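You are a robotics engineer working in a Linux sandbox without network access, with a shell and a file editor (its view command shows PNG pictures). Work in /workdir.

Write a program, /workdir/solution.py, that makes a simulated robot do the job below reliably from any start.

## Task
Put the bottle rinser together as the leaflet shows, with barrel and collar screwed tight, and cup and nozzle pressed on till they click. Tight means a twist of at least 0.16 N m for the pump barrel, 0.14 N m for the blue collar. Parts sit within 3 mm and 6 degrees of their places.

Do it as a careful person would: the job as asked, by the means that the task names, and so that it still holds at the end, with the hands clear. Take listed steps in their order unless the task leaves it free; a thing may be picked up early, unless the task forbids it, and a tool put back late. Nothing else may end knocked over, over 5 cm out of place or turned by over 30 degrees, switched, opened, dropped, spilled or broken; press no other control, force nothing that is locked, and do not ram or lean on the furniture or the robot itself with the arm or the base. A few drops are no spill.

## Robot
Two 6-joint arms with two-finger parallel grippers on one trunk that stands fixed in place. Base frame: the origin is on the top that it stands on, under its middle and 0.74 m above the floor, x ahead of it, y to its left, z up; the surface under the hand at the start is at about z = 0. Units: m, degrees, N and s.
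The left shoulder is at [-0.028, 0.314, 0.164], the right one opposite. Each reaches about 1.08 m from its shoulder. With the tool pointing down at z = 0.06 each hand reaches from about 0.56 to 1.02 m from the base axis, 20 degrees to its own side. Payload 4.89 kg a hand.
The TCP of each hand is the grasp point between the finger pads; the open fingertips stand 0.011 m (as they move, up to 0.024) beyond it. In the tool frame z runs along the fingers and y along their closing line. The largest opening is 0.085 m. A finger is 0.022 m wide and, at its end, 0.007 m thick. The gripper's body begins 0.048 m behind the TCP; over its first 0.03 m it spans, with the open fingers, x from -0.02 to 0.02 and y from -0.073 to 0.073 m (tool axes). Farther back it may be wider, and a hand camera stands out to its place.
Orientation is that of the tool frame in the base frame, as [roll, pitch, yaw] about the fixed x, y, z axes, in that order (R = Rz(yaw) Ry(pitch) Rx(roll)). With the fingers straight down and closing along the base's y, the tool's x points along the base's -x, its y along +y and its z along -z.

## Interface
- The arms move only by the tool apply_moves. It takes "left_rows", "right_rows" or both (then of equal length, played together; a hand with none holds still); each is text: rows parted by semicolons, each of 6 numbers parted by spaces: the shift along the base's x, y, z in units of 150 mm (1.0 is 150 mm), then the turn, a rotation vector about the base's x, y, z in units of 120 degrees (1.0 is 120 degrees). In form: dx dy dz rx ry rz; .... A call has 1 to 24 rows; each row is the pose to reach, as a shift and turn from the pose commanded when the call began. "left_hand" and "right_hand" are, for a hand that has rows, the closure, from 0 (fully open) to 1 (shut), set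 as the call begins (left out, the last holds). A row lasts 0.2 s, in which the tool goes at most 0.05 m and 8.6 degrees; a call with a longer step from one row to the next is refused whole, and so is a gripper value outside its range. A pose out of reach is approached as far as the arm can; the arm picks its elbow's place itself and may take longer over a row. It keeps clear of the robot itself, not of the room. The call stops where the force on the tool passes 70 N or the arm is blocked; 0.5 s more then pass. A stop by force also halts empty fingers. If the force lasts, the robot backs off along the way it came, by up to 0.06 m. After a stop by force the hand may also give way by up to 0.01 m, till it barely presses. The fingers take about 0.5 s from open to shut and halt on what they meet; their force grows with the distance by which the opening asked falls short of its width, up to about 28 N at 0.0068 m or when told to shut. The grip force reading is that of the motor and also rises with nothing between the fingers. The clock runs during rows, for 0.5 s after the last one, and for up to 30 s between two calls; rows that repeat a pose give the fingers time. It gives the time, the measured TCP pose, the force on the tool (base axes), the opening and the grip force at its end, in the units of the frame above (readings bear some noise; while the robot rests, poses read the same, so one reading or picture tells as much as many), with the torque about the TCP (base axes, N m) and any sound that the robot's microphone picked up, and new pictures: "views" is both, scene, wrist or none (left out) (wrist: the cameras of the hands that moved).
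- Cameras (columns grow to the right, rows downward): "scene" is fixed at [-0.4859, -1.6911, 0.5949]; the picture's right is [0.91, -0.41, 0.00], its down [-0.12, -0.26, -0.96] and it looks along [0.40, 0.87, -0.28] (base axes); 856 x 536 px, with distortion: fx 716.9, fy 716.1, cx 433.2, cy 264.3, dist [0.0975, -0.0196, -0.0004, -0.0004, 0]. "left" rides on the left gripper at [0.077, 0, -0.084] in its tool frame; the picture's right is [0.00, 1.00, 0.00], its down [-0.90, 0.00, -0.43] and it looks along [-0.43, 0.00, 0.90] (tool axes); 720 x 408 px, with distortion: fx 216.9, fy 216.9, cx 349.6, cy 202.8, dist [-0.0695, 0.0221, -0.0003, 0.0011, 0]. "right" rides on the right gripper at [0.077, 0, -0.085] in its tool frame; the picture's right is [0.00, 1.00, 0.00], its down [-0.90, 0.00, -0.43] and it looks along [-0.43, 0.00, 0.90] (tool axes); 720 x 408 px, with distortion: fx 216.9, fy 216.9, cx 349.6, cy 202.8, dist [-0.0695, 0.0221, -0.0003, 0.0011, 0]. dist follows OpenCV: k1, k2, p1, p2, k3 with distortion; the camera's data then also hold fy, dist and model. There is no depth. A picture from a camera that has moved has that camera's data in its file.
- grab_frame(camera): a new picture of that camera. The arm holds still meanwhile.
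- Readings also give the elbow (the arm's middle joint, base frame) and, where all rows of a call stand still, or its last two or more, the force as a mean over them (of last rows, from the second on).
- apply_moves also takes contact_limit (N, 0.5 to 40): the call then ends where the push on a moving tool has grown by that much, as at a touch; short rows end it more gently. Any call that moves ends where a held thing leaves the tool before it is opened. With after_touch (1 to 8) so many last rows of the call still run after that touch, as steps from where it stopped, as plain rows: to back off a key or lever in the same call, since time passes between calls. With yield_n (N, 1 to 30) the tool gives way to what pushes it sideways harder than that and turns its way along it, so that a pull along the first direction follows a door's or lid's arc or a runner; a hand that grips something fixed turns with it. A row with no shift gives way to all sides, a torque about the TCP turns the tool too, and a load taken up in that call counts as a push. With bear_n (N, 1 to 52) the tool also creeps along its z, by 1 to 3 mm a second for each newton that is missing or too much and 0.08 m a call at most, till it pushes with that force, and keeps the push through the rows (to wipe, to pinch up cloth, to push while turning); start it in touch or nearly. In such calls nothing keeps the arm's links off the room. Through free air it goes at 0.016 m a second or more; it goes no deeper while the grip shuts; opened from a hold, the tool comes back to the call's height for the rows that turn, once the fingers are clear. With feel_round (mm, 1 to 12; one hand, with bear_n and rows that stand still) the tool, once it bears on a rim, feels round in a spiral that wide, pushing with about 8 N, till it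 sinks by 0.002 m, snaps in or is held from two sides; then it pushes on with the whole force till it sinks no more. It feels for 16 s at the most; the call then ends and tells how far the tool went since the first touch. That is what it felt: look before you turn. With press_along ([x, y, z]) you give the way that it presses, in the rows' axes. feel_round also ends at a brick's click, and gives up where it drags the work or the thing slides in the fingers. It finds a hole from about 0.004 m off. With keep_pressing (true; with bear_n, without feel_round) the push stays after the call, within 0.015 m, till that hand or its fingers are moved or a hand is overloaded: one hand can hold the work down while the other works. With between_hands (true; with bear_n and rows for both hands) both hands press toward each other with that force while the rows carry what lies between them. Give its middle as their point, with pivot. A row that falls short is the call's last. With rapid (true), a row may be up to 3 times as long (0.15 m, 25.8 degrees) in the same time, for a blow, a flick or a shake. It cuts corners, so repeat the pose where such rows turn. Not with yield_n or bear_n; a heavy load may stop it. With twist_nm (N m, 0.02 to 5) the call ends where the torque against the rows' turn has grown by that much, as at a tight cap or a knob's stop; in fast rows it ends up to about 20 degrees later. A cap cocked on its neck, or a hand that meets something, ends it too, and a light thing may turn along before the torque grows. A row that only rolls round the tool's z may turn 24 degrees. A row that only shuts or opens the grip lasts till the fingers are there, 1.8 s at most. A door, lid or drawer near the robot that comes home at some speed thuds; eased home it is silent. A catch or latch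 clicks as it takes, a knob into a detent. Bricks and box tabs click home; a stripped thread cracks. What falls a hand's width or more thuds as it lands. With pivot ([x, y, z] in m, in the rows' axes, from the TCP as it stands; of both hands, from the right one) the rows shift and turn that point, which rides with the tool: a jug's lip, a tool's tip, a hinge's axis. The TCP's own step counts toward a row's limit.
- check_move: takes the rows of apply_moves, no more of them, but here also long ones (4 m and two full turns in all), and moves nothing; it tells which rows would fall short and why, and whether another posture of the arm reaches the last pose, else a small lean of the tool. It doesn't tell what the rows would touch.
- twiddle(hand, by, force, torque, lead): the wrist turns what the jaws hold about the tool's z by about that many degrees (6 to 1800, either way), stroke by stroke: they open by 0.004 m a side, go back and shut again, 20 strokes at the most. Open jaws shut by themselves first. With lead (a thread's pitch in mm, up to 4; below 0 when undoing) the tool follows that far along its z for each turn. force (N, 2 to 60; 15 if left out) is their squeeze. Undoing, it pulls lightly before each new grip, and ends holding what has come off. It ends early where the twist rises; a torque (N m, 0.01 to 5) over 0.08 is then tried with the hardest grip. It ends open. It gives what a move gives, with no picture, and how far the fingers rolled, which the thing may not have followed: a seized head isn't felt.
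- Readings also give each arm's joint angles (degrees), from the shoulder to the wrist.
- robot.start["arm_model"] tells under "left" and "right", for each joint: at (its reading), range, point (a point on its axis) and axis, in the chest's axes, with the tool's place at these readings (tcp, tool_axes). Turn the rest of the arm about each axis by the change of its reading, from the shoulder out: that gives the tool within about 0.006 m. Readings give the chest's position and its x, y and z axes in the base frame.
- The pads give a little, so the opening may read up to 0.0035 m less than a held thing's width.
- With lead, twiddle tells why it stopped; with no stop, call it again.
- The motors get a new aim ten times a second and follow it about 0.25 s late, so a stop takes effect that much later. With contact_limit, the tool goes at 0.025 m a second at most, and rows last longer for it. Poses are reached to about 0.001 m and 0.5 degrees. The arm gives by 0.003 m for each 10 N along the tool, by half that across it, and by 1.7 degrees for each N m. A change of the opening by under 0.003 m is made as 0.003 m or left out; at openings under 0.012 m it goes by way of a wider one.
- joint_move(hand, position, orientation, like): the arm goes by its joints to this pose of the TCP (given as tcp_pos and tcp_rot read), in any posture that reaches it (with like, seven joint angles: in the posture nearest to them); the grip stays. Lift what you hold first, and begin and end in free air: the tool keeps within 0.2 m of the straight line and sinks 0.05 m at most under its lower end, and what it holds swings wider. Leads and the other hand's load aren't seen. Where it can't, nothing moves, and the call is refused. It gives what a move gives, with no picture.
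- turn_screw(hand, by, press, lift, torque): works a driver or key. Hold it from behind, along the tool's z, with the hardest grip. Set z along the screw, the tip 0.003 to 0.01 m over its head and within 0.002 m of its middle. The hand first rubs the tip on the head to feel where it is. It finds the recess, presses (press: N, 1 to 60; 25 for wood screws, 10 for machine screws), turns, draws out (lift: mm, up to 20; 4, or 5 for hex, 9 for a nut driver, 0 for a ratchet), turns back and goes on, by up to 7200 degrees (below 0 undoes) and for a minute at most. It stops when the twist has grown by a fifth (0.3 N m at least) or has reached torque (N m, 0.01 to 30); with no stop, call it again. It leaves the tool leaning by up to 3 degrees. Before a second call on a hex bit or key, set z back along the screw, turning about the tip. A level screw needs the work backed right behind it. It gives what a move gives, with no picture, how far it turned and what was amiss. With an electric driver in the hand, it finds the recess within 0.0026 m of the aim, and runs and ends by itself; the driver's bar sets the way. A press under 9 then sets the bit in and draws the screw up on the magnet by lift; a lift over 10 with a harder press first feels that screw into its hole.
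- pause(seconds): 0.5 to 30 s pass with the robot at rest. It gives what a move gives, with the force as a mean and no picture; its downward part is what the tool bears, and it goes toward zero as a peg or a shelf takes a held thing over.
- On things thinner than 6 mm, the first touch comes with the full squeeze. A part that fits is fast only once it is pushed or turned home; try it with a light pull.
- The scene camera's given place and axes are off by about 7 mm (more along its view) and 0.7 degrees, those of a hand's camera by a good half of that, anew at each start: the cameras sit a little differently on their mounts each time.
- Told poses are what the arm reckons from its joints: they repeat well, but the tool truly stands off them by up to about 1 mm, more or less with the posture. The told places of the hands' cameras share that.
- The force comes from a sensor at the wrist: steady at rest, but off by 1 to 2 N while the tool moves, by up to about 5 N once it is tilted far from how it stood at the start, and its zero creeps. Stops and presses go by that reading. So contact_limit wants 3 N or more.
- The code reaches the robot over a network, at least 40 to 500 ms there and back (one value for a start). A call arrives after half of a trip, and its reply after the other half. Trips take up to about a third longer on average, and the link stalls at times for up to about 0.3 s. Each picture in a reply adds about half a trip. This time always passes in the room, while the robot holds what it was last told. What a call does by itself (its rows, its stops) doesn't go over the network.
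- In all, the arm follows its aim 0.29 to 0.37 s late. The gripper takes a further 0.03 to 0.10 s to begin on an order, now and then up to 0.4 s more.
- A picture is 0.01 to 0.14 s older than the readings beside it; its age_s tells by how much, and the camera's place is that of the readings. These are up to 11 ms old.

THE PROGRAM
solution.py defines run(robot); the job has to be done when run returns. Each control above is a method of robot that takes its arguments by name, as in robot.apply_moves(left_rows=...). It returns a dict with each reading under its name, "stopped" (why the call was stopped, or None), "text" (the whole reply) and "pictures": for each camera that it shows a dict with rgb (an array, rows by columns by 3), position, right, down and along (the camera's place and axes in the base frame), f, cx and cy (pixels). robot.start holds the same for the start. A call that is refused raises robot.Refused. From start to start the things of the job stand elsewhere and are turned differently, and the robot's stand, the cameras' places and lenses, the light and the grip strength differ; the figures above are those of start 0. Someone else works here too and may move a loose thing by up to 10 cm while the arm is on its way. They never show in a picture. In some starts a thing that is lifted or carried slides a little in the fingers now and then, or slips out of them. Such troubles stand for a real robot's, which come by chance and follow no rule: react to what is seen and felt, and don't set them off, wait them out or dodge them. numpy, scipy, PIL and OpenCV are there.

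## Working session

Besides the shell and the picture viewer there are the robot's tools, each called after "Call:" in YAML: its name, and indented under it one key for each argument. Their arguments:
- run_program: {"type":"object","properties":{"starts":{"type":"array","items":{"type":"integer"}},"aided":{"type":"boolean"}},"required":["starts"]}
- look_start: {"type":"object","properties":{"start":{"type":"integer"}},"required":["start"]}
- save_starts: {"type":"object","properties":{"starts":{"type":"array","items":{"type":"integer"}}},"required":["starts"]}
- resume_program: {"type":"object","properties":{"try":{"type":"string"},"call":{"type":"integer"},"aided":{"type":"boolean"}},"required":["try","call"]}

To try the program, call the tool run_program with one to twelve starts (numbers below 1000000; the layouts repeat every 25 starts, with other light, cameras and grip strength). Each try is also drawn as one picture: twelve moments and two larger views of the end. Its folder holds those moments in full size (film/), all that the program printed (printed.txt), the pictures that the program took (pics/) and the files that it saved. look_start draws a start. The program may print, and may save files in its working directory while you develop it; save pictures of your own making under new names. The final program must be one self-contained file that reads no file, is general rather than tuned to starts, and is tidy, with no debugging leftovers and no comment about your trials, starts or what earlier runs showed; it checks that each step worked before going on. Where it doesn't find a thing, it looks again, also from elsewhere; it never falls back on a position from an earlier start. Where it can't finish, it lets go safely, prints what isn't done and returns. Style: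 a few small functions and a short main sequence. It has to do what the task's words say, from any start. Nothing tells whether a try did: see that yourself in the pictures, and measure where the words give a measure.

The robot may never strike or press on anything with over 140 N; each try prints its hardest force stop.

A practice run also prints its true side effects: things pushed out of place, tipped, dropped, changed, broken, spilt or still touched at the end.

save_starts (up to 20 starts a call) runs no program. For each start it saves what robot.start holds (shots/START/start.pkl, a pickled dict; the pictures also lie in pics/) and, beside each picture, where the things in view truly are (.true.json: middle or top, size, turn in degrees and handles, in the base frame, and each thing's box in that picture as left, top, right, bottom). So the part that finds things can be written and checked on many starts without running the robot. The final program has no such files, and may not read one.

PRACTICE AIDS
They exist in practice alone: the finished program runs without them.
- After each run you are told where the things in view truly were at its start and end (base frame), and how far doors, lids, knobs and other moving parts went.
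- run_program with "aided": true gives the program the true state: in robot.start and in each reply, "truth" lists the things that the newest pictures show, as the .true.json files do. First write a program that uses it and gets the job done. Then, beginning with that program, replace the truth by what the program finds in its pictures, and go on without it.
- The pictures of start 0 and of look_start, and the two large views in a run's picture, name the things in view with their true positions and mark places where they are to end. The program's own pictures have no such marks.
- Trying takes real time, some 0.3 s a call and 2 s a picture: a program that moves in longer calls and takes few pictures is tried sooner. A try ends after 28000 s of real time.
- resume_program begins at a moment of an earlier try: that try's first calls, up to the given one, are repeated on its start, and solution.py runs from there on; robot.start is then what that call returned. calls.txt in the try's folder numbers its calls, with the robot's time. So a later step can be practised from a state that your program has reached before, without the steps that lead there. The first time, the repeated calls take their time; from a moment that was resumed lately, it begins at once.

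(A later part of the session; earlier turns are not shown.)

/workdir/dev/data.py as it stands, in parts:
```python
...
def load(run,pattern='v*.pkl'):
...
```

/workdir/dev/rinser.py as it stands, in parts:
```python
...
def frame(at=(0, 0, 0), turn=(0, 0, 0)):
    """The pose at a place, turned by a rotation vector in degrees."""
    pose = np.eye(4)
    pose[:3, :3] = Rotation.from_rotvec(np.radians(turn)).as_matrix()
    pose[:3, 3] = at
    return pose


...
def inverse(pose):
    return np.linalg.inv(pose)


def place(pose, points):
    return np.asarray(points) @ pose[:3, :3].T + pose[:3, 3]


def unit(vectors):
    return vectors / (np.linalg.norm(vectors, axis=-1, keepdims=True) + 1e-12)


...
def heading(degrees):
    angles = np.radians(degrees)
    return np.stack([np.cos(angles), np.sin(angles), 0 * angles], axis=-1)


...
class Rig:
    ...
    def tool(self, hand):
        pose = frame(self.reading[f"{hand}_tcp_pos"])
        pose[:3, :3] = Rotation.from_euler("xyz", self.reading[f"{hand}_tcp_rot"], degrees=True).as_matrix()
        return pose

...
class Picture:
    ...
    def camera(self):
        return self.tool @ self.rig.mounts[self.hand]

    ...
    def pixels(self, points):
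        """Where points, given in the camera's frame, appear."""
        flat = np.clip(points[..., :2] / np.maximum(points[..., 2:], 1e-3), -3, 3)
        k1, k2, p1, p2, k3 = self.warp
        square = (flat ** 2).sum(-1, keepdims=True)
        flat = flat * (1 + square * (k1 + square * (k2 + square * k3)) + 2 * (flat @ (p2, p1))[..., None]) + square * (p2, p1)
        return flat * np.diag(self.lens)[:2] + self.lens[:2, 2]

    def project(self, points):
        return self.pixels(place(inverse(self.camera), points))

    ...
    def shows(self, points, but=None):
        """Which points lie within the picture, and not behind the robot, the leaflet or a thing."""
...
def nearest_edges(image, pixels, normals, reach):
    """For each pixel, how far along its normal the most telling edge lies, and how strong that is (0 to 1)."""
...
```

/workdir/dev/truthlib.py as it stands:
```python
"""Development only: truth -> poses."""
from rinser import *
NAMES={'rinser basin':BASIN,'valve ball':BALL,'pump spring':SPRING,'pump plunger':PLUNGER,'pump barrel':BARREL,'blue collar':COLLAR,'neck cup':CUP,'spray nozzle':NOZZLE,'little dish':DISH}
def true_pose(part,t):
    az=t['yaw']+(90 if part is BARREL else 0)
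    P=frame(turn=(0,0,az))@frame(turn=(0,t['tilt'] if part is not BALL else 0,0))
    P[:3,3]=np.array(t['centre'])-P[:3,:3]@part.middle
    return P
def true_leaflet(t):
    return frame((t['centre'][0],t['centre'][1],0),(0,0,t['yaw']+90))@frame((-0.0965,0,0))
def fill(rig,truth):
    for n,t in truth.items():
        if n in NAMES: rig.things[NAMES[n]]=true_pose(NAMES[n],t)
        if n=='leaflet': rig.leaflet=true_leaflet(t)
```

View /tmp/a.png

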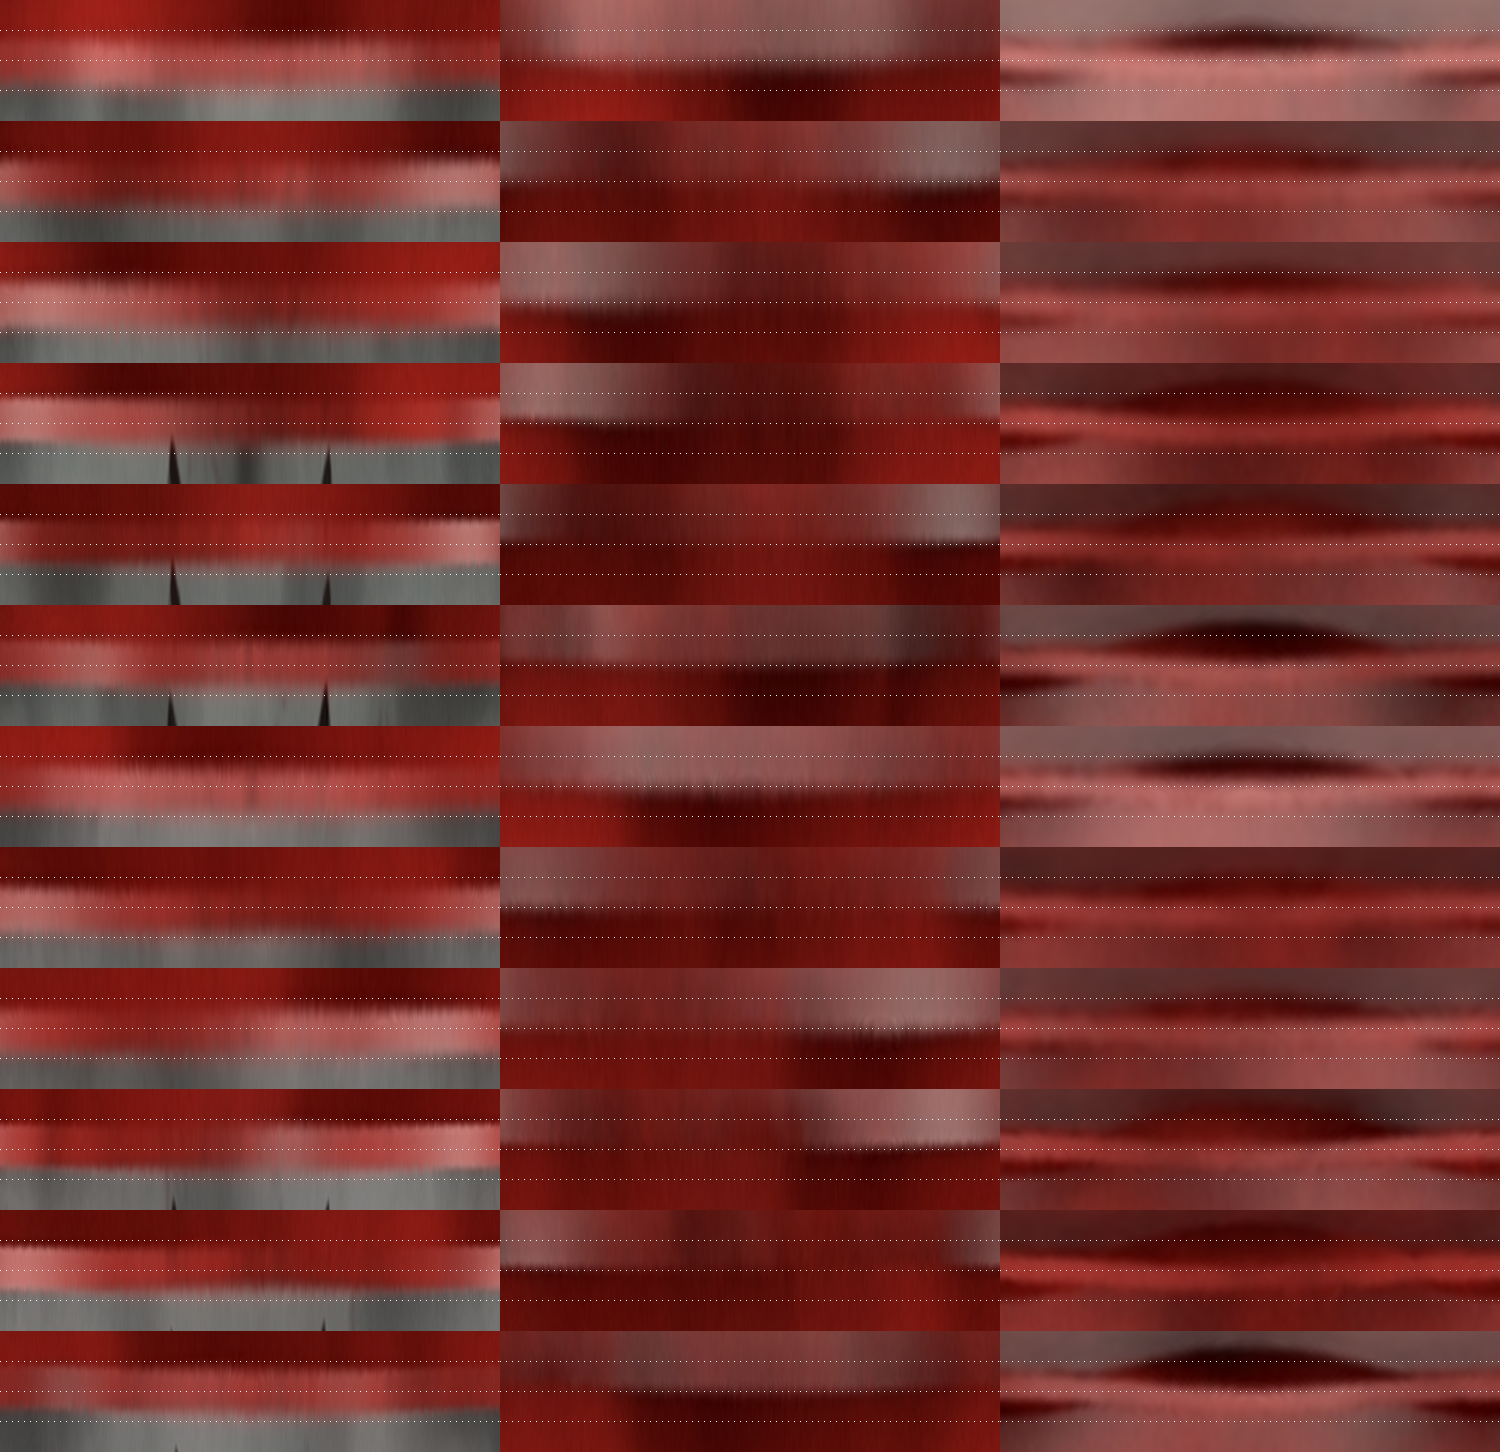

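```bash
cd /workdir/dev; cat > /tmp/t5.py <<'E'
import sys,time; sys.path.insert(0,'/workdir/dev')
from data import *
from scipy.optimize import least_squares
Bd=pickle.load(open('/workdir/dev/bundle.pkl','rb'))
R0=np.array([[95,52],[88.7,52],[75.3,4.]])
obs=[]
for run in sorted(Bd):
    rig,pics=load(run); h,mount,st=Bd[run]; rig.mounts[h]=mount
    B=frame((*st['basin'][:2],0)); rig.things={BASIN:B}; O=[]
    for p in pics:
        if p.hand!=h or p.tag=='': continue
        e=p.camera[:3,3]-B[:3,3]
        if place(inverse(p.camera),B[:3,3])[2]>.6: continue
        for k,(r,z) in enumerate(R0*1e-3):
            a=np.arange(0,360,4.); H=heading(a); P=B[:3,3]+r*H+z*Z
            ok=p.shows(P+Z*.0005)
            if k==0: ok&=(H@e<.085)
            if k==1: ok&=(H@e-r)*.96-(e[2]-z)*.27<-.02
            if ok.sum()<10: continue
            px=p.project(P[ok]); nr=unit(p.project(P[ok]+1e-4*heading(a[ok]+90))-px)[:,::-1]*(1,-1); nr*=np.sign(((p.project(P[ok]+1e-4*H[ok])-px)*nr).sum(1))[:,None]
            o,w=nearest_edges(p.rgb,px,nr,2); g=(w>.6)&(np.abs(o)<1.8)
            if g.sum()>8: O.append((p,k,H[ok][g],(px+o[:,None]*nr)[g],nr[g]))
    obs.append((run,rig,h,mount,B,O))
def res(o,x,G,free):
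    run,rig,h,mount,B,O=o; out=[]
    for p,k,H,px,nr in O:
        C=p.tool@mount@frame(x[:3]*1e-3,x[3:6]); r,z=(R0[k]+G[2*k:2*k+2])*1e-3
        lens,warp=p.lens,p.warp; p.lens=lens.copy(); p.lens[[0,1],[0,1]]+=x[8]*free; p.warp=warp+np.array([x[9]*.01*free,0,0,0,0]); p.lens[:2,2]+=x[10:12]*free
        q=p.pixels(place(inverse(C),B[:3,3]+(*x[6:8]*1e-3,0)+r*H+z*Z)); p.lens,p.warp=lens,warp
        out.append(((px-q)*nr).sum(1)-G[6+k])
    return out
for free in (0,1):
    X_=np.zeros((len(obs),12)); G=np.zeros(9)
    for it in range(4):
        N=9+12*len(obs); Hs=np.eye(N)*.3; g=np.zeros(N); Hs[1,1]=1e6; g[:9]-=.3*G; g[9:]-=.3*X_.ravel(); rr=[]
        for i,o in enumerate(obs):
            r0=np.concatenate(res(o,X_[i],G,free)); rr.append(r0)
            J=np.array([(np.concatenate(res(o,X_[i]+e[9:]*.01,G+e[:9]*.01,free))-r0)/.01 for e in np.eye(21)]).T
            w=1/(1+(r0/.5)**2); idx=np.r_[0:9,9+12*i:21+12*i]; Hs[np.ix_(idx,idx)]+=J.T@(w[:,None]*J); g[idx]-=J.T@(w*r0)
        d=np.linalg.solve(Hs,g); G+=d[:9]; X_+=d[9:].reshape(-1,12)
    print('free',free,np.round(R0+G[:6].reshape(3,2),2).tolist(),'bias',np.round(G[6:],2),'mad',np.round(1.48*np.median(np.abs(np.concatenate(rr))),3))
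    for i,o in enumerate(obs):
        m=o[3]@frame(X_[i,:3]*1e-3,X_[i,3:6]); print(o[0][-2:],np.round((m[:3,3]-(.077,0,-.085))*1e3,1),'f,k,c',np.round(X_[i,8:],2),np.round(1.48*np.median(np.abs(rr[i])),2))
E
python3 /tmp/t5.py
```

```text
free 0 [[97.5, 52.0], [90.49, 51.8], [75.94, 4.42]] bias [ 0.05 -0.1   0.16] mad 0.211
25 [ 1.  -1.   3.4] f,k,c [0. 0. 0. 0.] 0.2
27 [-0.1  3.1  2.4] f,k,c [0. 0. 0. 0.] 0.22
28 [-1.2 -2.3  4.3] f,k,c [0. 0. 0. 0.] 0.21
29 [ 1.6  1.5 -0.7] f,k,c [0. 0. 0. 0.] 0.22
30 [-0.6 -0.2 -9. ] f,k,c [0. 0. 0. 0.] 0.21
31 [ 0.4 -0.8  5.9] f,k,c [0. 0. 0. 0.] 0.29
32 [-0.2  0.1  7.1] f,k,c [0. 0. 0. 0.] 0.25
34 [-1.3 -0.9 -3.4] f,k,c [0. 0. 0. 0.] 0.18
35 [-0.9 -0.2 -0.2] f,k,c [0. 0. 0. 0.] 0.18
36 [ 2.2  4.8 -3.1] f,k,c [0. 0. 0. 0.] 0.24
43 [-3.1 -1.3 -0.6] f,k,c [0. 0. 0. 0.] 0.19
48 [-0.6 -3.2 -2.1] f,k,c [0. 0. 0. 0.] 0.22
free 1 [[97.05, 52.0], [90.11, 51.99], [75.57, 4.73]] bias [0.51 0.25 0.47] mad 0.198
25 [ 1.1 -1.3  4. ] f,k,c [-0.98  0.33  0.45 -0.67] 0.17
27 [-0.2  2.7  2.3] f,k,c [-0.4   0.34  0.19 -1.26] 0.2
28 [-1.5 -2.3  5.1] f,k,c [-0.82 -0.01 -0.59 -1.35] 0.19
29 [ 1.4  1.5 -1.1] f,k,c [ 0.33  0.26  0.2  -2.16] 0.23
30 [-0.6 -0.4 -8.2] f,k,c [-0.6   0.13 -0.39 -1.6 ] 0.19
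31 [ 0.1 -1.2  7.1] f,k,c [-1.27 -0.17 -0.82  0.35] 0.25
32 [-0.4 -0.   8.6] f,k,c [-1.63  0.25  0.19 -0.56] 0.24
34 [-1.4 -0.7 -2.1] f,k,c [-1.23 -0.09 -0.17 -0.49] 0.16
35 [-1.2 -0.3  0.4] f,k,c [-0.8   0.45  0.01 -1.82] 0.18
36 [ 2.   4.6 -1.5] f,k,c [-1.56  0.03  0.1  -0.68] 0.22
43 [-3.3 -1.3  0.8] f,k,c [-1.38 -0.1  -0.79 -0.12] 0.17
48 [-0.8 -3.2 -0.7] f,k,c [-0.98  0.31 -0.31 -3.  ] 0.21
```

```bash
cd /workdir; ls; ls dev; wc -l dev/s*_*.py
```

```text
dev
pics
runs
shots
solution.py
start0
__pycache__
build.sh
bundle.pkl
bundle.py
data.py
fake.py
kin.py
layouts.py
mont.py
patch.py
rec.py
rinser.py
s1_geometry.py
s2_things.py
s3_robot.py
s4_motion.py
s5_pictures.py
truthlib.py
xlib.py
   73 dev/s1_geometry.py
  104 dev/s2_things.py
   90 dev/s3_robot.py
  211 dev/s4_motion.py
  120 dev/s5_pictures.py
  598 total
```

```bash
cd /workdir; cat dev/s1_geometry.py dev/s2_things.py dev/s3_robot.py
```

```text
"""Puts the bottle rinser together with two arms and their hand cameras."""
from dataclasses import dataclass
from functools import partial

import cv2
import numpy as np
from scipy.ndimage import gaussian_filter1d, map_coordinates
from scipy.spatial.distance import cdist
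from scipy.spatial.transform import Rotation

MM = 0.001
X, Y, Z = np.eye(3)
HANDS = ("left", "right")


class Trouble(Exception):
    """A step did not work."""


# ---------------------------------------------------------------- poses (4 x 4 matrices)

def frame(at=(0, 0, 0), turn=(0, 0, 0)):
    """The pose at a place, turned by a rotation vector in degrees."""
    pose = np.eye(4)
    pose[:3, :3] = Rotation.from_rotvec(np.radians(turn)).as_matrix()
    pose[:3, 3] = at
    return pose


def frame_along(at, axis, side=None):
    """The pose whose z runs along `axis` and whose y is as near to `side` as can be."""
    z = unit(axis)
    if side is None:
        side = Y if abs(z[1]) < 0.9 else X
    x = unit(np.cross(side, z))
    pose = frame(at)
    pose[:3, :3] = np.column_stack([x, np.cross(z, x), z])
    return pose


def inverse(pose):
    return np.linalg.inv(pose)


def place(pose, points):
    return np.asarray(points) @ pose[:3, :3].T + pose[:3, 3]


def unit(vectors):
    return vectors / (np.linalg.norm(vectors, axis=-1, keepdims=True) + 1e-12)


def turn_between(start, end):
    """The rotation vector, in degrees, that turns one pose into another."""
    return Rotation.from_matrix(end[:3, :3] @ start[:3, :3].T).as_rotvec(degrees=True)


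def distance(a, b):
    return np.linalg.norm(a[:3, 3] - b[:3, 3])


def lean(a, b=np.eye(4)):
    """The angle in degrees between the z axes of two poses."""
    return np.degrees(np.arccos(np.clip(a[:3, 2] @ b[:3, 2], -1, 1)))


def heading(degrees):
    angles = np.radians(degrees)
    return np.stack([np.cos(angles), np.sin(angles), 0 * angles], axis=-1)


def shifted(pose, by):
    return frame(by) @ pose


# ---------------------------------------------------------------- the things on the table

class Part:
    """A solid of revolution about its own z axis, which points up once it is assembled.

    `profile` runs anticlockwise through (radius, height) in mm; `tilts` are the leans at which it can rest;
    `waist` is the (radius, height) at which it is gripped.
    """

    def __init__(self, name, colour, profile, tilts=(0,), waist=(0, 0)):
        self.name, self.colour, self.tilts = name, colour, tilts
        self.profile, self.waist = np.array(profile) * MM, np.array(waist) * MM
        self.radius, self.height = self.profile.max(axis=0)
        self.middle, self.span = self.height / 2 * Z, np.hypot(self.radius, self.height / 2)
        reach = min(self.radius, self.height / 2)
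        self.balls = np.array([[0, 0, z, self.radius] for z in np.linspace(reach, self.height - reach, 5)])
        sides = np.roll(self.profile, -1, axis=0) - self.profile
        off_axis = 2 * self.profile[:, 0] + sides[:, 0] > 0
        self.corners, self.sides = self.profile[off_axis], sides[off_axis]
        self.normals = unit(self.sides[:, ::-1] * (1, -1))

    def resting(self, at, tilt=0, bearing=0):
        """Its pose with its middle over a point of the table and its top leaning toward a bearing."""
        pose = frame(turn=bearing * Z) @ frame(turn=tilt * Y)
        pose[:2, 3] = at[:2] - place(pose, self.middle)[:2]
        pose[2, 3] = (self.profile @ (abs(pose[2, 0]), -pose[2, 2])).max()
        return pose

    def from_sides(self, points):
        """Where points (..., 1 or sides, 3) lie from each side's corner, and how far they are from that side."""
        off = np.stack([np.hypot(points[..., 0], points[..., 1]), points[..., 2]], -1) - self.corners
        share = np.clip((off * self.sides).sum(-1) / (self.sides ** 2).sum(-1), 0, 1)
        return off, np.linalg.norm(off - share[..., None] * self.sides, axis=-1)

    def gap(self, points):
        """Signed distance of points, given in its own frame, from its surface."""
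        off, gaps = self.from_sides(points[..., None, :])
        crosses = (off[..., 1] < 0) != (off[..., 1] < self.sides[:, 1])
        crosses &= (off * self.normals).sum(-1) * self.sides[:, 1] < 0
        return np.where(crosses.sum(-1) % 2, -1, 1) * gaps.min(-1)

    def hit(self, eye, rays):
        """How far each ray from the eye goes till it meets the surface; inf where it misses."""
        rise, flare = self.sides[:, 1], self.sides[:, 0]
        level, slope = self.corners[:, 0] * rise + (eye[2] - self.corners[:, 1]) * flare, rays[:, 2:] * flare
        a = rise ** 2 * (rays[:, :2] ** 2).sum(1, keepdims=True) - slope ** 2 + 1e-18
        b = rise ** 2 * (rays[:, :2] @ eye[:2])[:, None] - level * slope
        c = rise ** 2 * (eye[:2] @ eye[:2]) - level ** 2
        root = np.sqrt(np.maximum(b * b - a * c, 0))
        lengths = np.stack([(-b - root) / a, (-b + root) / a])
        _, gaps = self.from_sides(eye + lengths[..., None] * rays[:, None])
        return np.where((gaps < 1e-5) & (lengths > 0), lengths, np.inf).min(axis=(0, 2))

    def edges(self, eye):
        """Points, with their tangents, of the outlines and sharp rims that are seen from the eye."""
        points, tangents = [], []
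        toward, aside = np.arctan2(eye[1], eye[0]), np.hypot(eye[0], eye[1])
        for k, ((radius, z), side, normal) in enumerate(zip(self.corners, self.sides, self.normals)):
            angles = np.linspace(0, 360, int(np.clip(radius / 0.0005, 10, 72)), endpoint=False)
            ring = heading(angles)
            both = self.normals[[k - 1, k]]
            facing = np.outer(ring @ eye - radius, both[:, 0]) + (eye[2] - z) * both[:, 1] > 0
            keep = (facing.any(1) if both[0] @ both[1] < 0.5 else facing[:, 0] != facing[:, 1]) & (radius > 0)
            points.append(radius * ring[keep] + z * Z)
            tangents.append(heading(angles[keep] + 90))
            grazing = radius * normal[0] - (eye[2] - z) * normal[1]
            if abs(grazing) < abs(normal[0] * aside):
                count = int(np.linalg.norm(side) / 0.003) + 1
                along = (radius, z) + np.outer((np.arange(count) + 0.5) / count, side)
                for out in heading(np.degrees(toward + np.arccos(grazing / normal[0] / aside) * np.array([1, -1]))):
                    points.append(along @ (out, Z))
                    tangents.append(np.tile(unit(side @ (out, Z)), (count, 1)))
        points, tangents = np.vstack(points), np.vstack(tangents)
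        seen = self.hit(eye, unit(points - eye)) > np.linalg.norm(points - eye, axis=1) - 1.5 * MM
        return points[seen], tangents[seen]


BASIN = Part("basin", "red", [(0, 0), (78, 0), (92, 48), (95, 48), (95, 52), (89, 52), (75, 5), (21, 5),
                              (21, 19), (17.5, 19), (17.5, 5), (0, 5)])
BARREL = Part("barrel", "white", [(0, 0), (17, 0), (17, 85), (13.5, 85), (13.5, 6), (0, 6)])
BALL = Part("ball", "green", [(8 * np.sin(a), 8 - 8 * np.cos(a)) for a in np.linspace(0, np.pi, 13)])
SPRING = Part("spring", "steel", [(0, 0), (12, 0), (12, 60), (0, 60)])
PLUNGER = Part("plunger", "white", [(0, 0), (11, 0), (12.5, 3), (12.5, 14), (6, 14), (6, 55), (4.5, 55),
                                    (4.5, 69), (3.5, 69), (3.5, 80), (2, 82), (0, 82)])
COLLAR = Part("collar", "blue", [(17.5, 0), (23, 0), (23, 20), (6.5, 20), (6.5, 14), (17.5, 14)])
CUP = Part("cup", "red", [(5, 0), (13, 0), (13, 14), (25, 28), (25, 36), (22, 36), (22, 29), (10, 14), (5, 14)])
NOZZLE = Part("nozzle", "yellow", [(4, 0), (9.5, 0), (9.5, 14), (7, 14), (7, 42), (4, 52), (0, 52), (0, 13), (4, 13)])
DISH = Part("dish", "steel", [(0, 0), (20, 0), (24, 7), (22, 7), (19, 1.5), (0, 1.5)])
LOOSE = (BARREL, BALL, SPRING, PLUNGER, COLLAR, CUP, NOZZLE)

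# The leaflet is a tent; its frame lies under the middle of its printed side's lower edge, x to the back.
LEAFLET_HALF, LEAFLET_TOP, LEAFLET_DEPTH = 0.21, (0.135, 0.265), 0.2


def leaflet_gap(points):
    """Signed distance (or less) of points, given in the leaflet's frame, from the leaflet."""
    x, y, z = np.moveaxis(points, -1, 0)
    back, top = LEAFLET_TOP
    face = (z * back - x * top) / np.hypot(back, top)
    side_view = np.maximum.reduce([face, -x, x - LEAFLET_DEPTH, z - top])
    across = np.abs(y) - LEAFLET_HALF
    return np.where((side_view > 0) & (across > 0), np.hypot(side_view, across), np.maximum(side_view, across))


# ---------------------------------------------------------------- the robot's shape and joints

SHOULDER = np.array([0.06, -0.42, 0.164])  # of the right arm; the left one is its mirror image
UPPER_ARM, FOREARM, WRIST_AHEAD, WRIST_ASIDE, HAND = 0.425, 0.392, 0.1, 0.134, 0.242
JOINT_LOW = np.array([-167, -90, 12, -62, 15, -172])
JOINT_HIGH = np.array([167, 108, 161, 268, 165, 172])
POINTING_DOWN = frame(turn=(0, 180, 0))
MIRROR = {"left": np.diag([1.0, -1, 1, 1]), "right": np.eye(4)}
OPEN = 0.085


def other(hand):
    return "left" if hand == "right" else "right"


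def chain(start, end, radius):
    """Spheres (x, y, z, radius) that fill a rod."""
    count = int(np.ceil(np.linalg.norm(np.subtract(end, start)) / (0.75 * radius))) + 1
    return np.column_stack([np.linspace(start, end, count), np.full(count, radius)])


POLE = np.vstack([chain((0, 0, 0.012), (0, 0, 0.03), 0.052), chain((-0.085, 0, 0.08), (0.055, 0, 0.08), 0.034),
                  chain((0.005, 0, 0.09), (-0.17, 0, 0.8), 0.028), chain((-0.17, 0, 0.88), (-0.2, 0, 1.05), 0.1)])
LINKS = [np.vstack([chain((0, 0, -0.15), (0, 0, -0.13), 0.079), chain((0, 0, -0.09), (0, 0, 0.012), 0.067)]),
         np.vstack([chain((0, 0.07, 0), (0, 0.15, 0), 0.067), chain((0, 0.138, 0.05), (0, 0.138, 0.37), 0.054)]),
         np.vstack([chain((0, 0.02, 0), (0, 0.15, 0), 0.067), chain((0, 0.007, 0.06), (0, 0.007, 0.35), 0.045)]),
         np.vstack([chain((0, -0.01, 0), (0, 0.09, 0), 0.045), chain((-0.018, 0.134, 0), (0.06, 0.134, 0), 0.045)]),
         chain((0, 0, 0.018), (0, 0, -0.1), 0.045)]


def fingertip(width):
    """How far the fingertips stand beyond the TCP at this opening."""
    return np.sqrt(0.057 ** 2 - (width / 2 - 0.005) ** 2) - 0.032


def hand_balls(width):
    """Spheres that fill the gripper and its camera, in the tool frame."""
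    y, tip = width / 2, fingertip(width)
    pin, knuckle = (0, y + 0.024, tip - 0.052), (0, 0.058, -0.063 - 0.28 * width)
    pad = [[x, y + 0.0037, tip - back, 0.0037] for x in (-0.0075, 0, 0.0075) for back in np.arange(0.0035, 0.04, 0.007)]
    finger = np.vstack([pad, [[0, y + 0.011, tip - 0.035, 0.0115], [0, y + 0.013, tip - 0.048, 0.015]],
                        np.column_stack([np.linspace(pin, knuckle, 4), np.full(4, 0.013)]),
                        [[0, y / 2 + 0.014, -0.062, 0.02], [0, 0.043, -0.08, 0.016]]])
    body = [[0, 0, -0.115, 0.043], [0, 0, -0.092, 0.04], [-0.04, 0, -0.085, 0.027], [-0.04, 0, -0.11, 0.027],
            [0.053, 0, -0.108, 0.015], [0.081, 0, -0.095, 0.021]]
    return np.vstack([finger, finger * (1, -1, 1, 1), body])


def link_frames(hand, joints):
    """Poses (n, 6, 4, 4) of the five links and the tool for n rows of joint angles."""
    joints = np.atleast_2d(joints)
    steps = [(SHOULDER, Z, joints[:, 0]), ((0, 0, 0), Y, joints[:, 1]), ((0, 0, UPPER_ARM), Y, joints[:, 2]),
             ((0, 0, FOREARM), Y, -joints[:, 3]), ((WRIST_AHEAD, WRIST_ASIDE, 0), X, 90 - joints[:, 4]),
             ((0, 0, -HAND), Z, -joints[:, 5])]
    pose, frames = MIRROR[hand], []
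    for offset, axis, angles in steps:
        step = np.tile(frame(offset), (len(joints), 1, 1))
        step[:, :3, :3] = Rotation.from_rotvec(np.radians(angles)[:, None] * axis).as_matrix()
        pose = pose @ step
        frames.append(pose)
    frames[-1] = pose @ POINTING_DOWN @ MIRROR[hand]
    return np.stack(frames, axis=1)


def joints_for(hand, poses):
    """Joint angles (n, 6) that give n tool poses; a row is NaN where the pose is out of reach."""
    poses = MIRROR[hand] @ np.reshape(poses, (-1, 4, 4)) @ MIRROR[hand]
    wrist = poses[:, :3, 3] - HAND * poses[:, :3, 2] - SHOULDER
    ahead = np.sqrt(np.maximum(wrist[:, 0] ** 2 + wrist[:, 1] ** 2 - WRIST_ASIDE ** 2, 1e-9))
    swing = (np.arctan2(wrist[:, 1], wrist[:, 0]) - np.arctan2(WRIST_ASIDE, ahead) + np.pi) % (2 * np.pi) - np.pi
    rest = Rotation.from_rotvec(-swing[:, None] * Z).as_matrix() @ poses[:, :3, :3] @ POINTING_DOWN[:3, :3]
    pitch, roll = np.arctan2(rest[:, 0, 2], rest[:, 2, 2]), -np.arcsin(np.clip(rest[:, 1, 2], -1, 1))
    out, up = ahead - WRIST_AHEAD * np.cos(pitch), wrist[:, 2] + WRIST_AHEAD * np.sin(pitch)
    elbow = np.arccos(np.clip((out ** 2 + up ** 2 - UPPER_ARM ** 2 - FOREARM ** 2) / (2 * UPPER_ARM * FOREARM), -1, 1))
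    lift = np.arctan2(out, up) - np.arctan2(FOREARM * np.sin(elbow), UPPER_ARM + FOREARM * np.cos(elbow))
    joints = np.degrees(np.column_stack([swing, lift, elbow, lift + elbow - pitch, np.pi / 2 - roll,
                                         -np.arctan2(rest[:, 1, 0], rest[:, 1, 1])]))
    joints[(ahead < 0.08) | (joints < JOINT_LOW).any(1) | (joints > JOINT_HIGH).any(1)] = np.nan
    return joints


def arm_balls(hand, joints, carried):
    """Centres (n, m, 3), radii (m) and link numbers (m) of the spheres that fill an arm and what it carries."""
    frames, groups = link_frames(hand, joints), LINKS + [carried]
    centres = [balls[:, :3] @ frames[:, k, :3, :3].transpose(0, 2, 1) + frames[:, k, None, :3, 3]
               for k, balls in enumerate(groups)]
    links = np.repeat(np.arange(6), [len(balls) for balls in groups])
    return np.concatenate(centres, axis=1), np.vstack(groups)[:, 3], links
```

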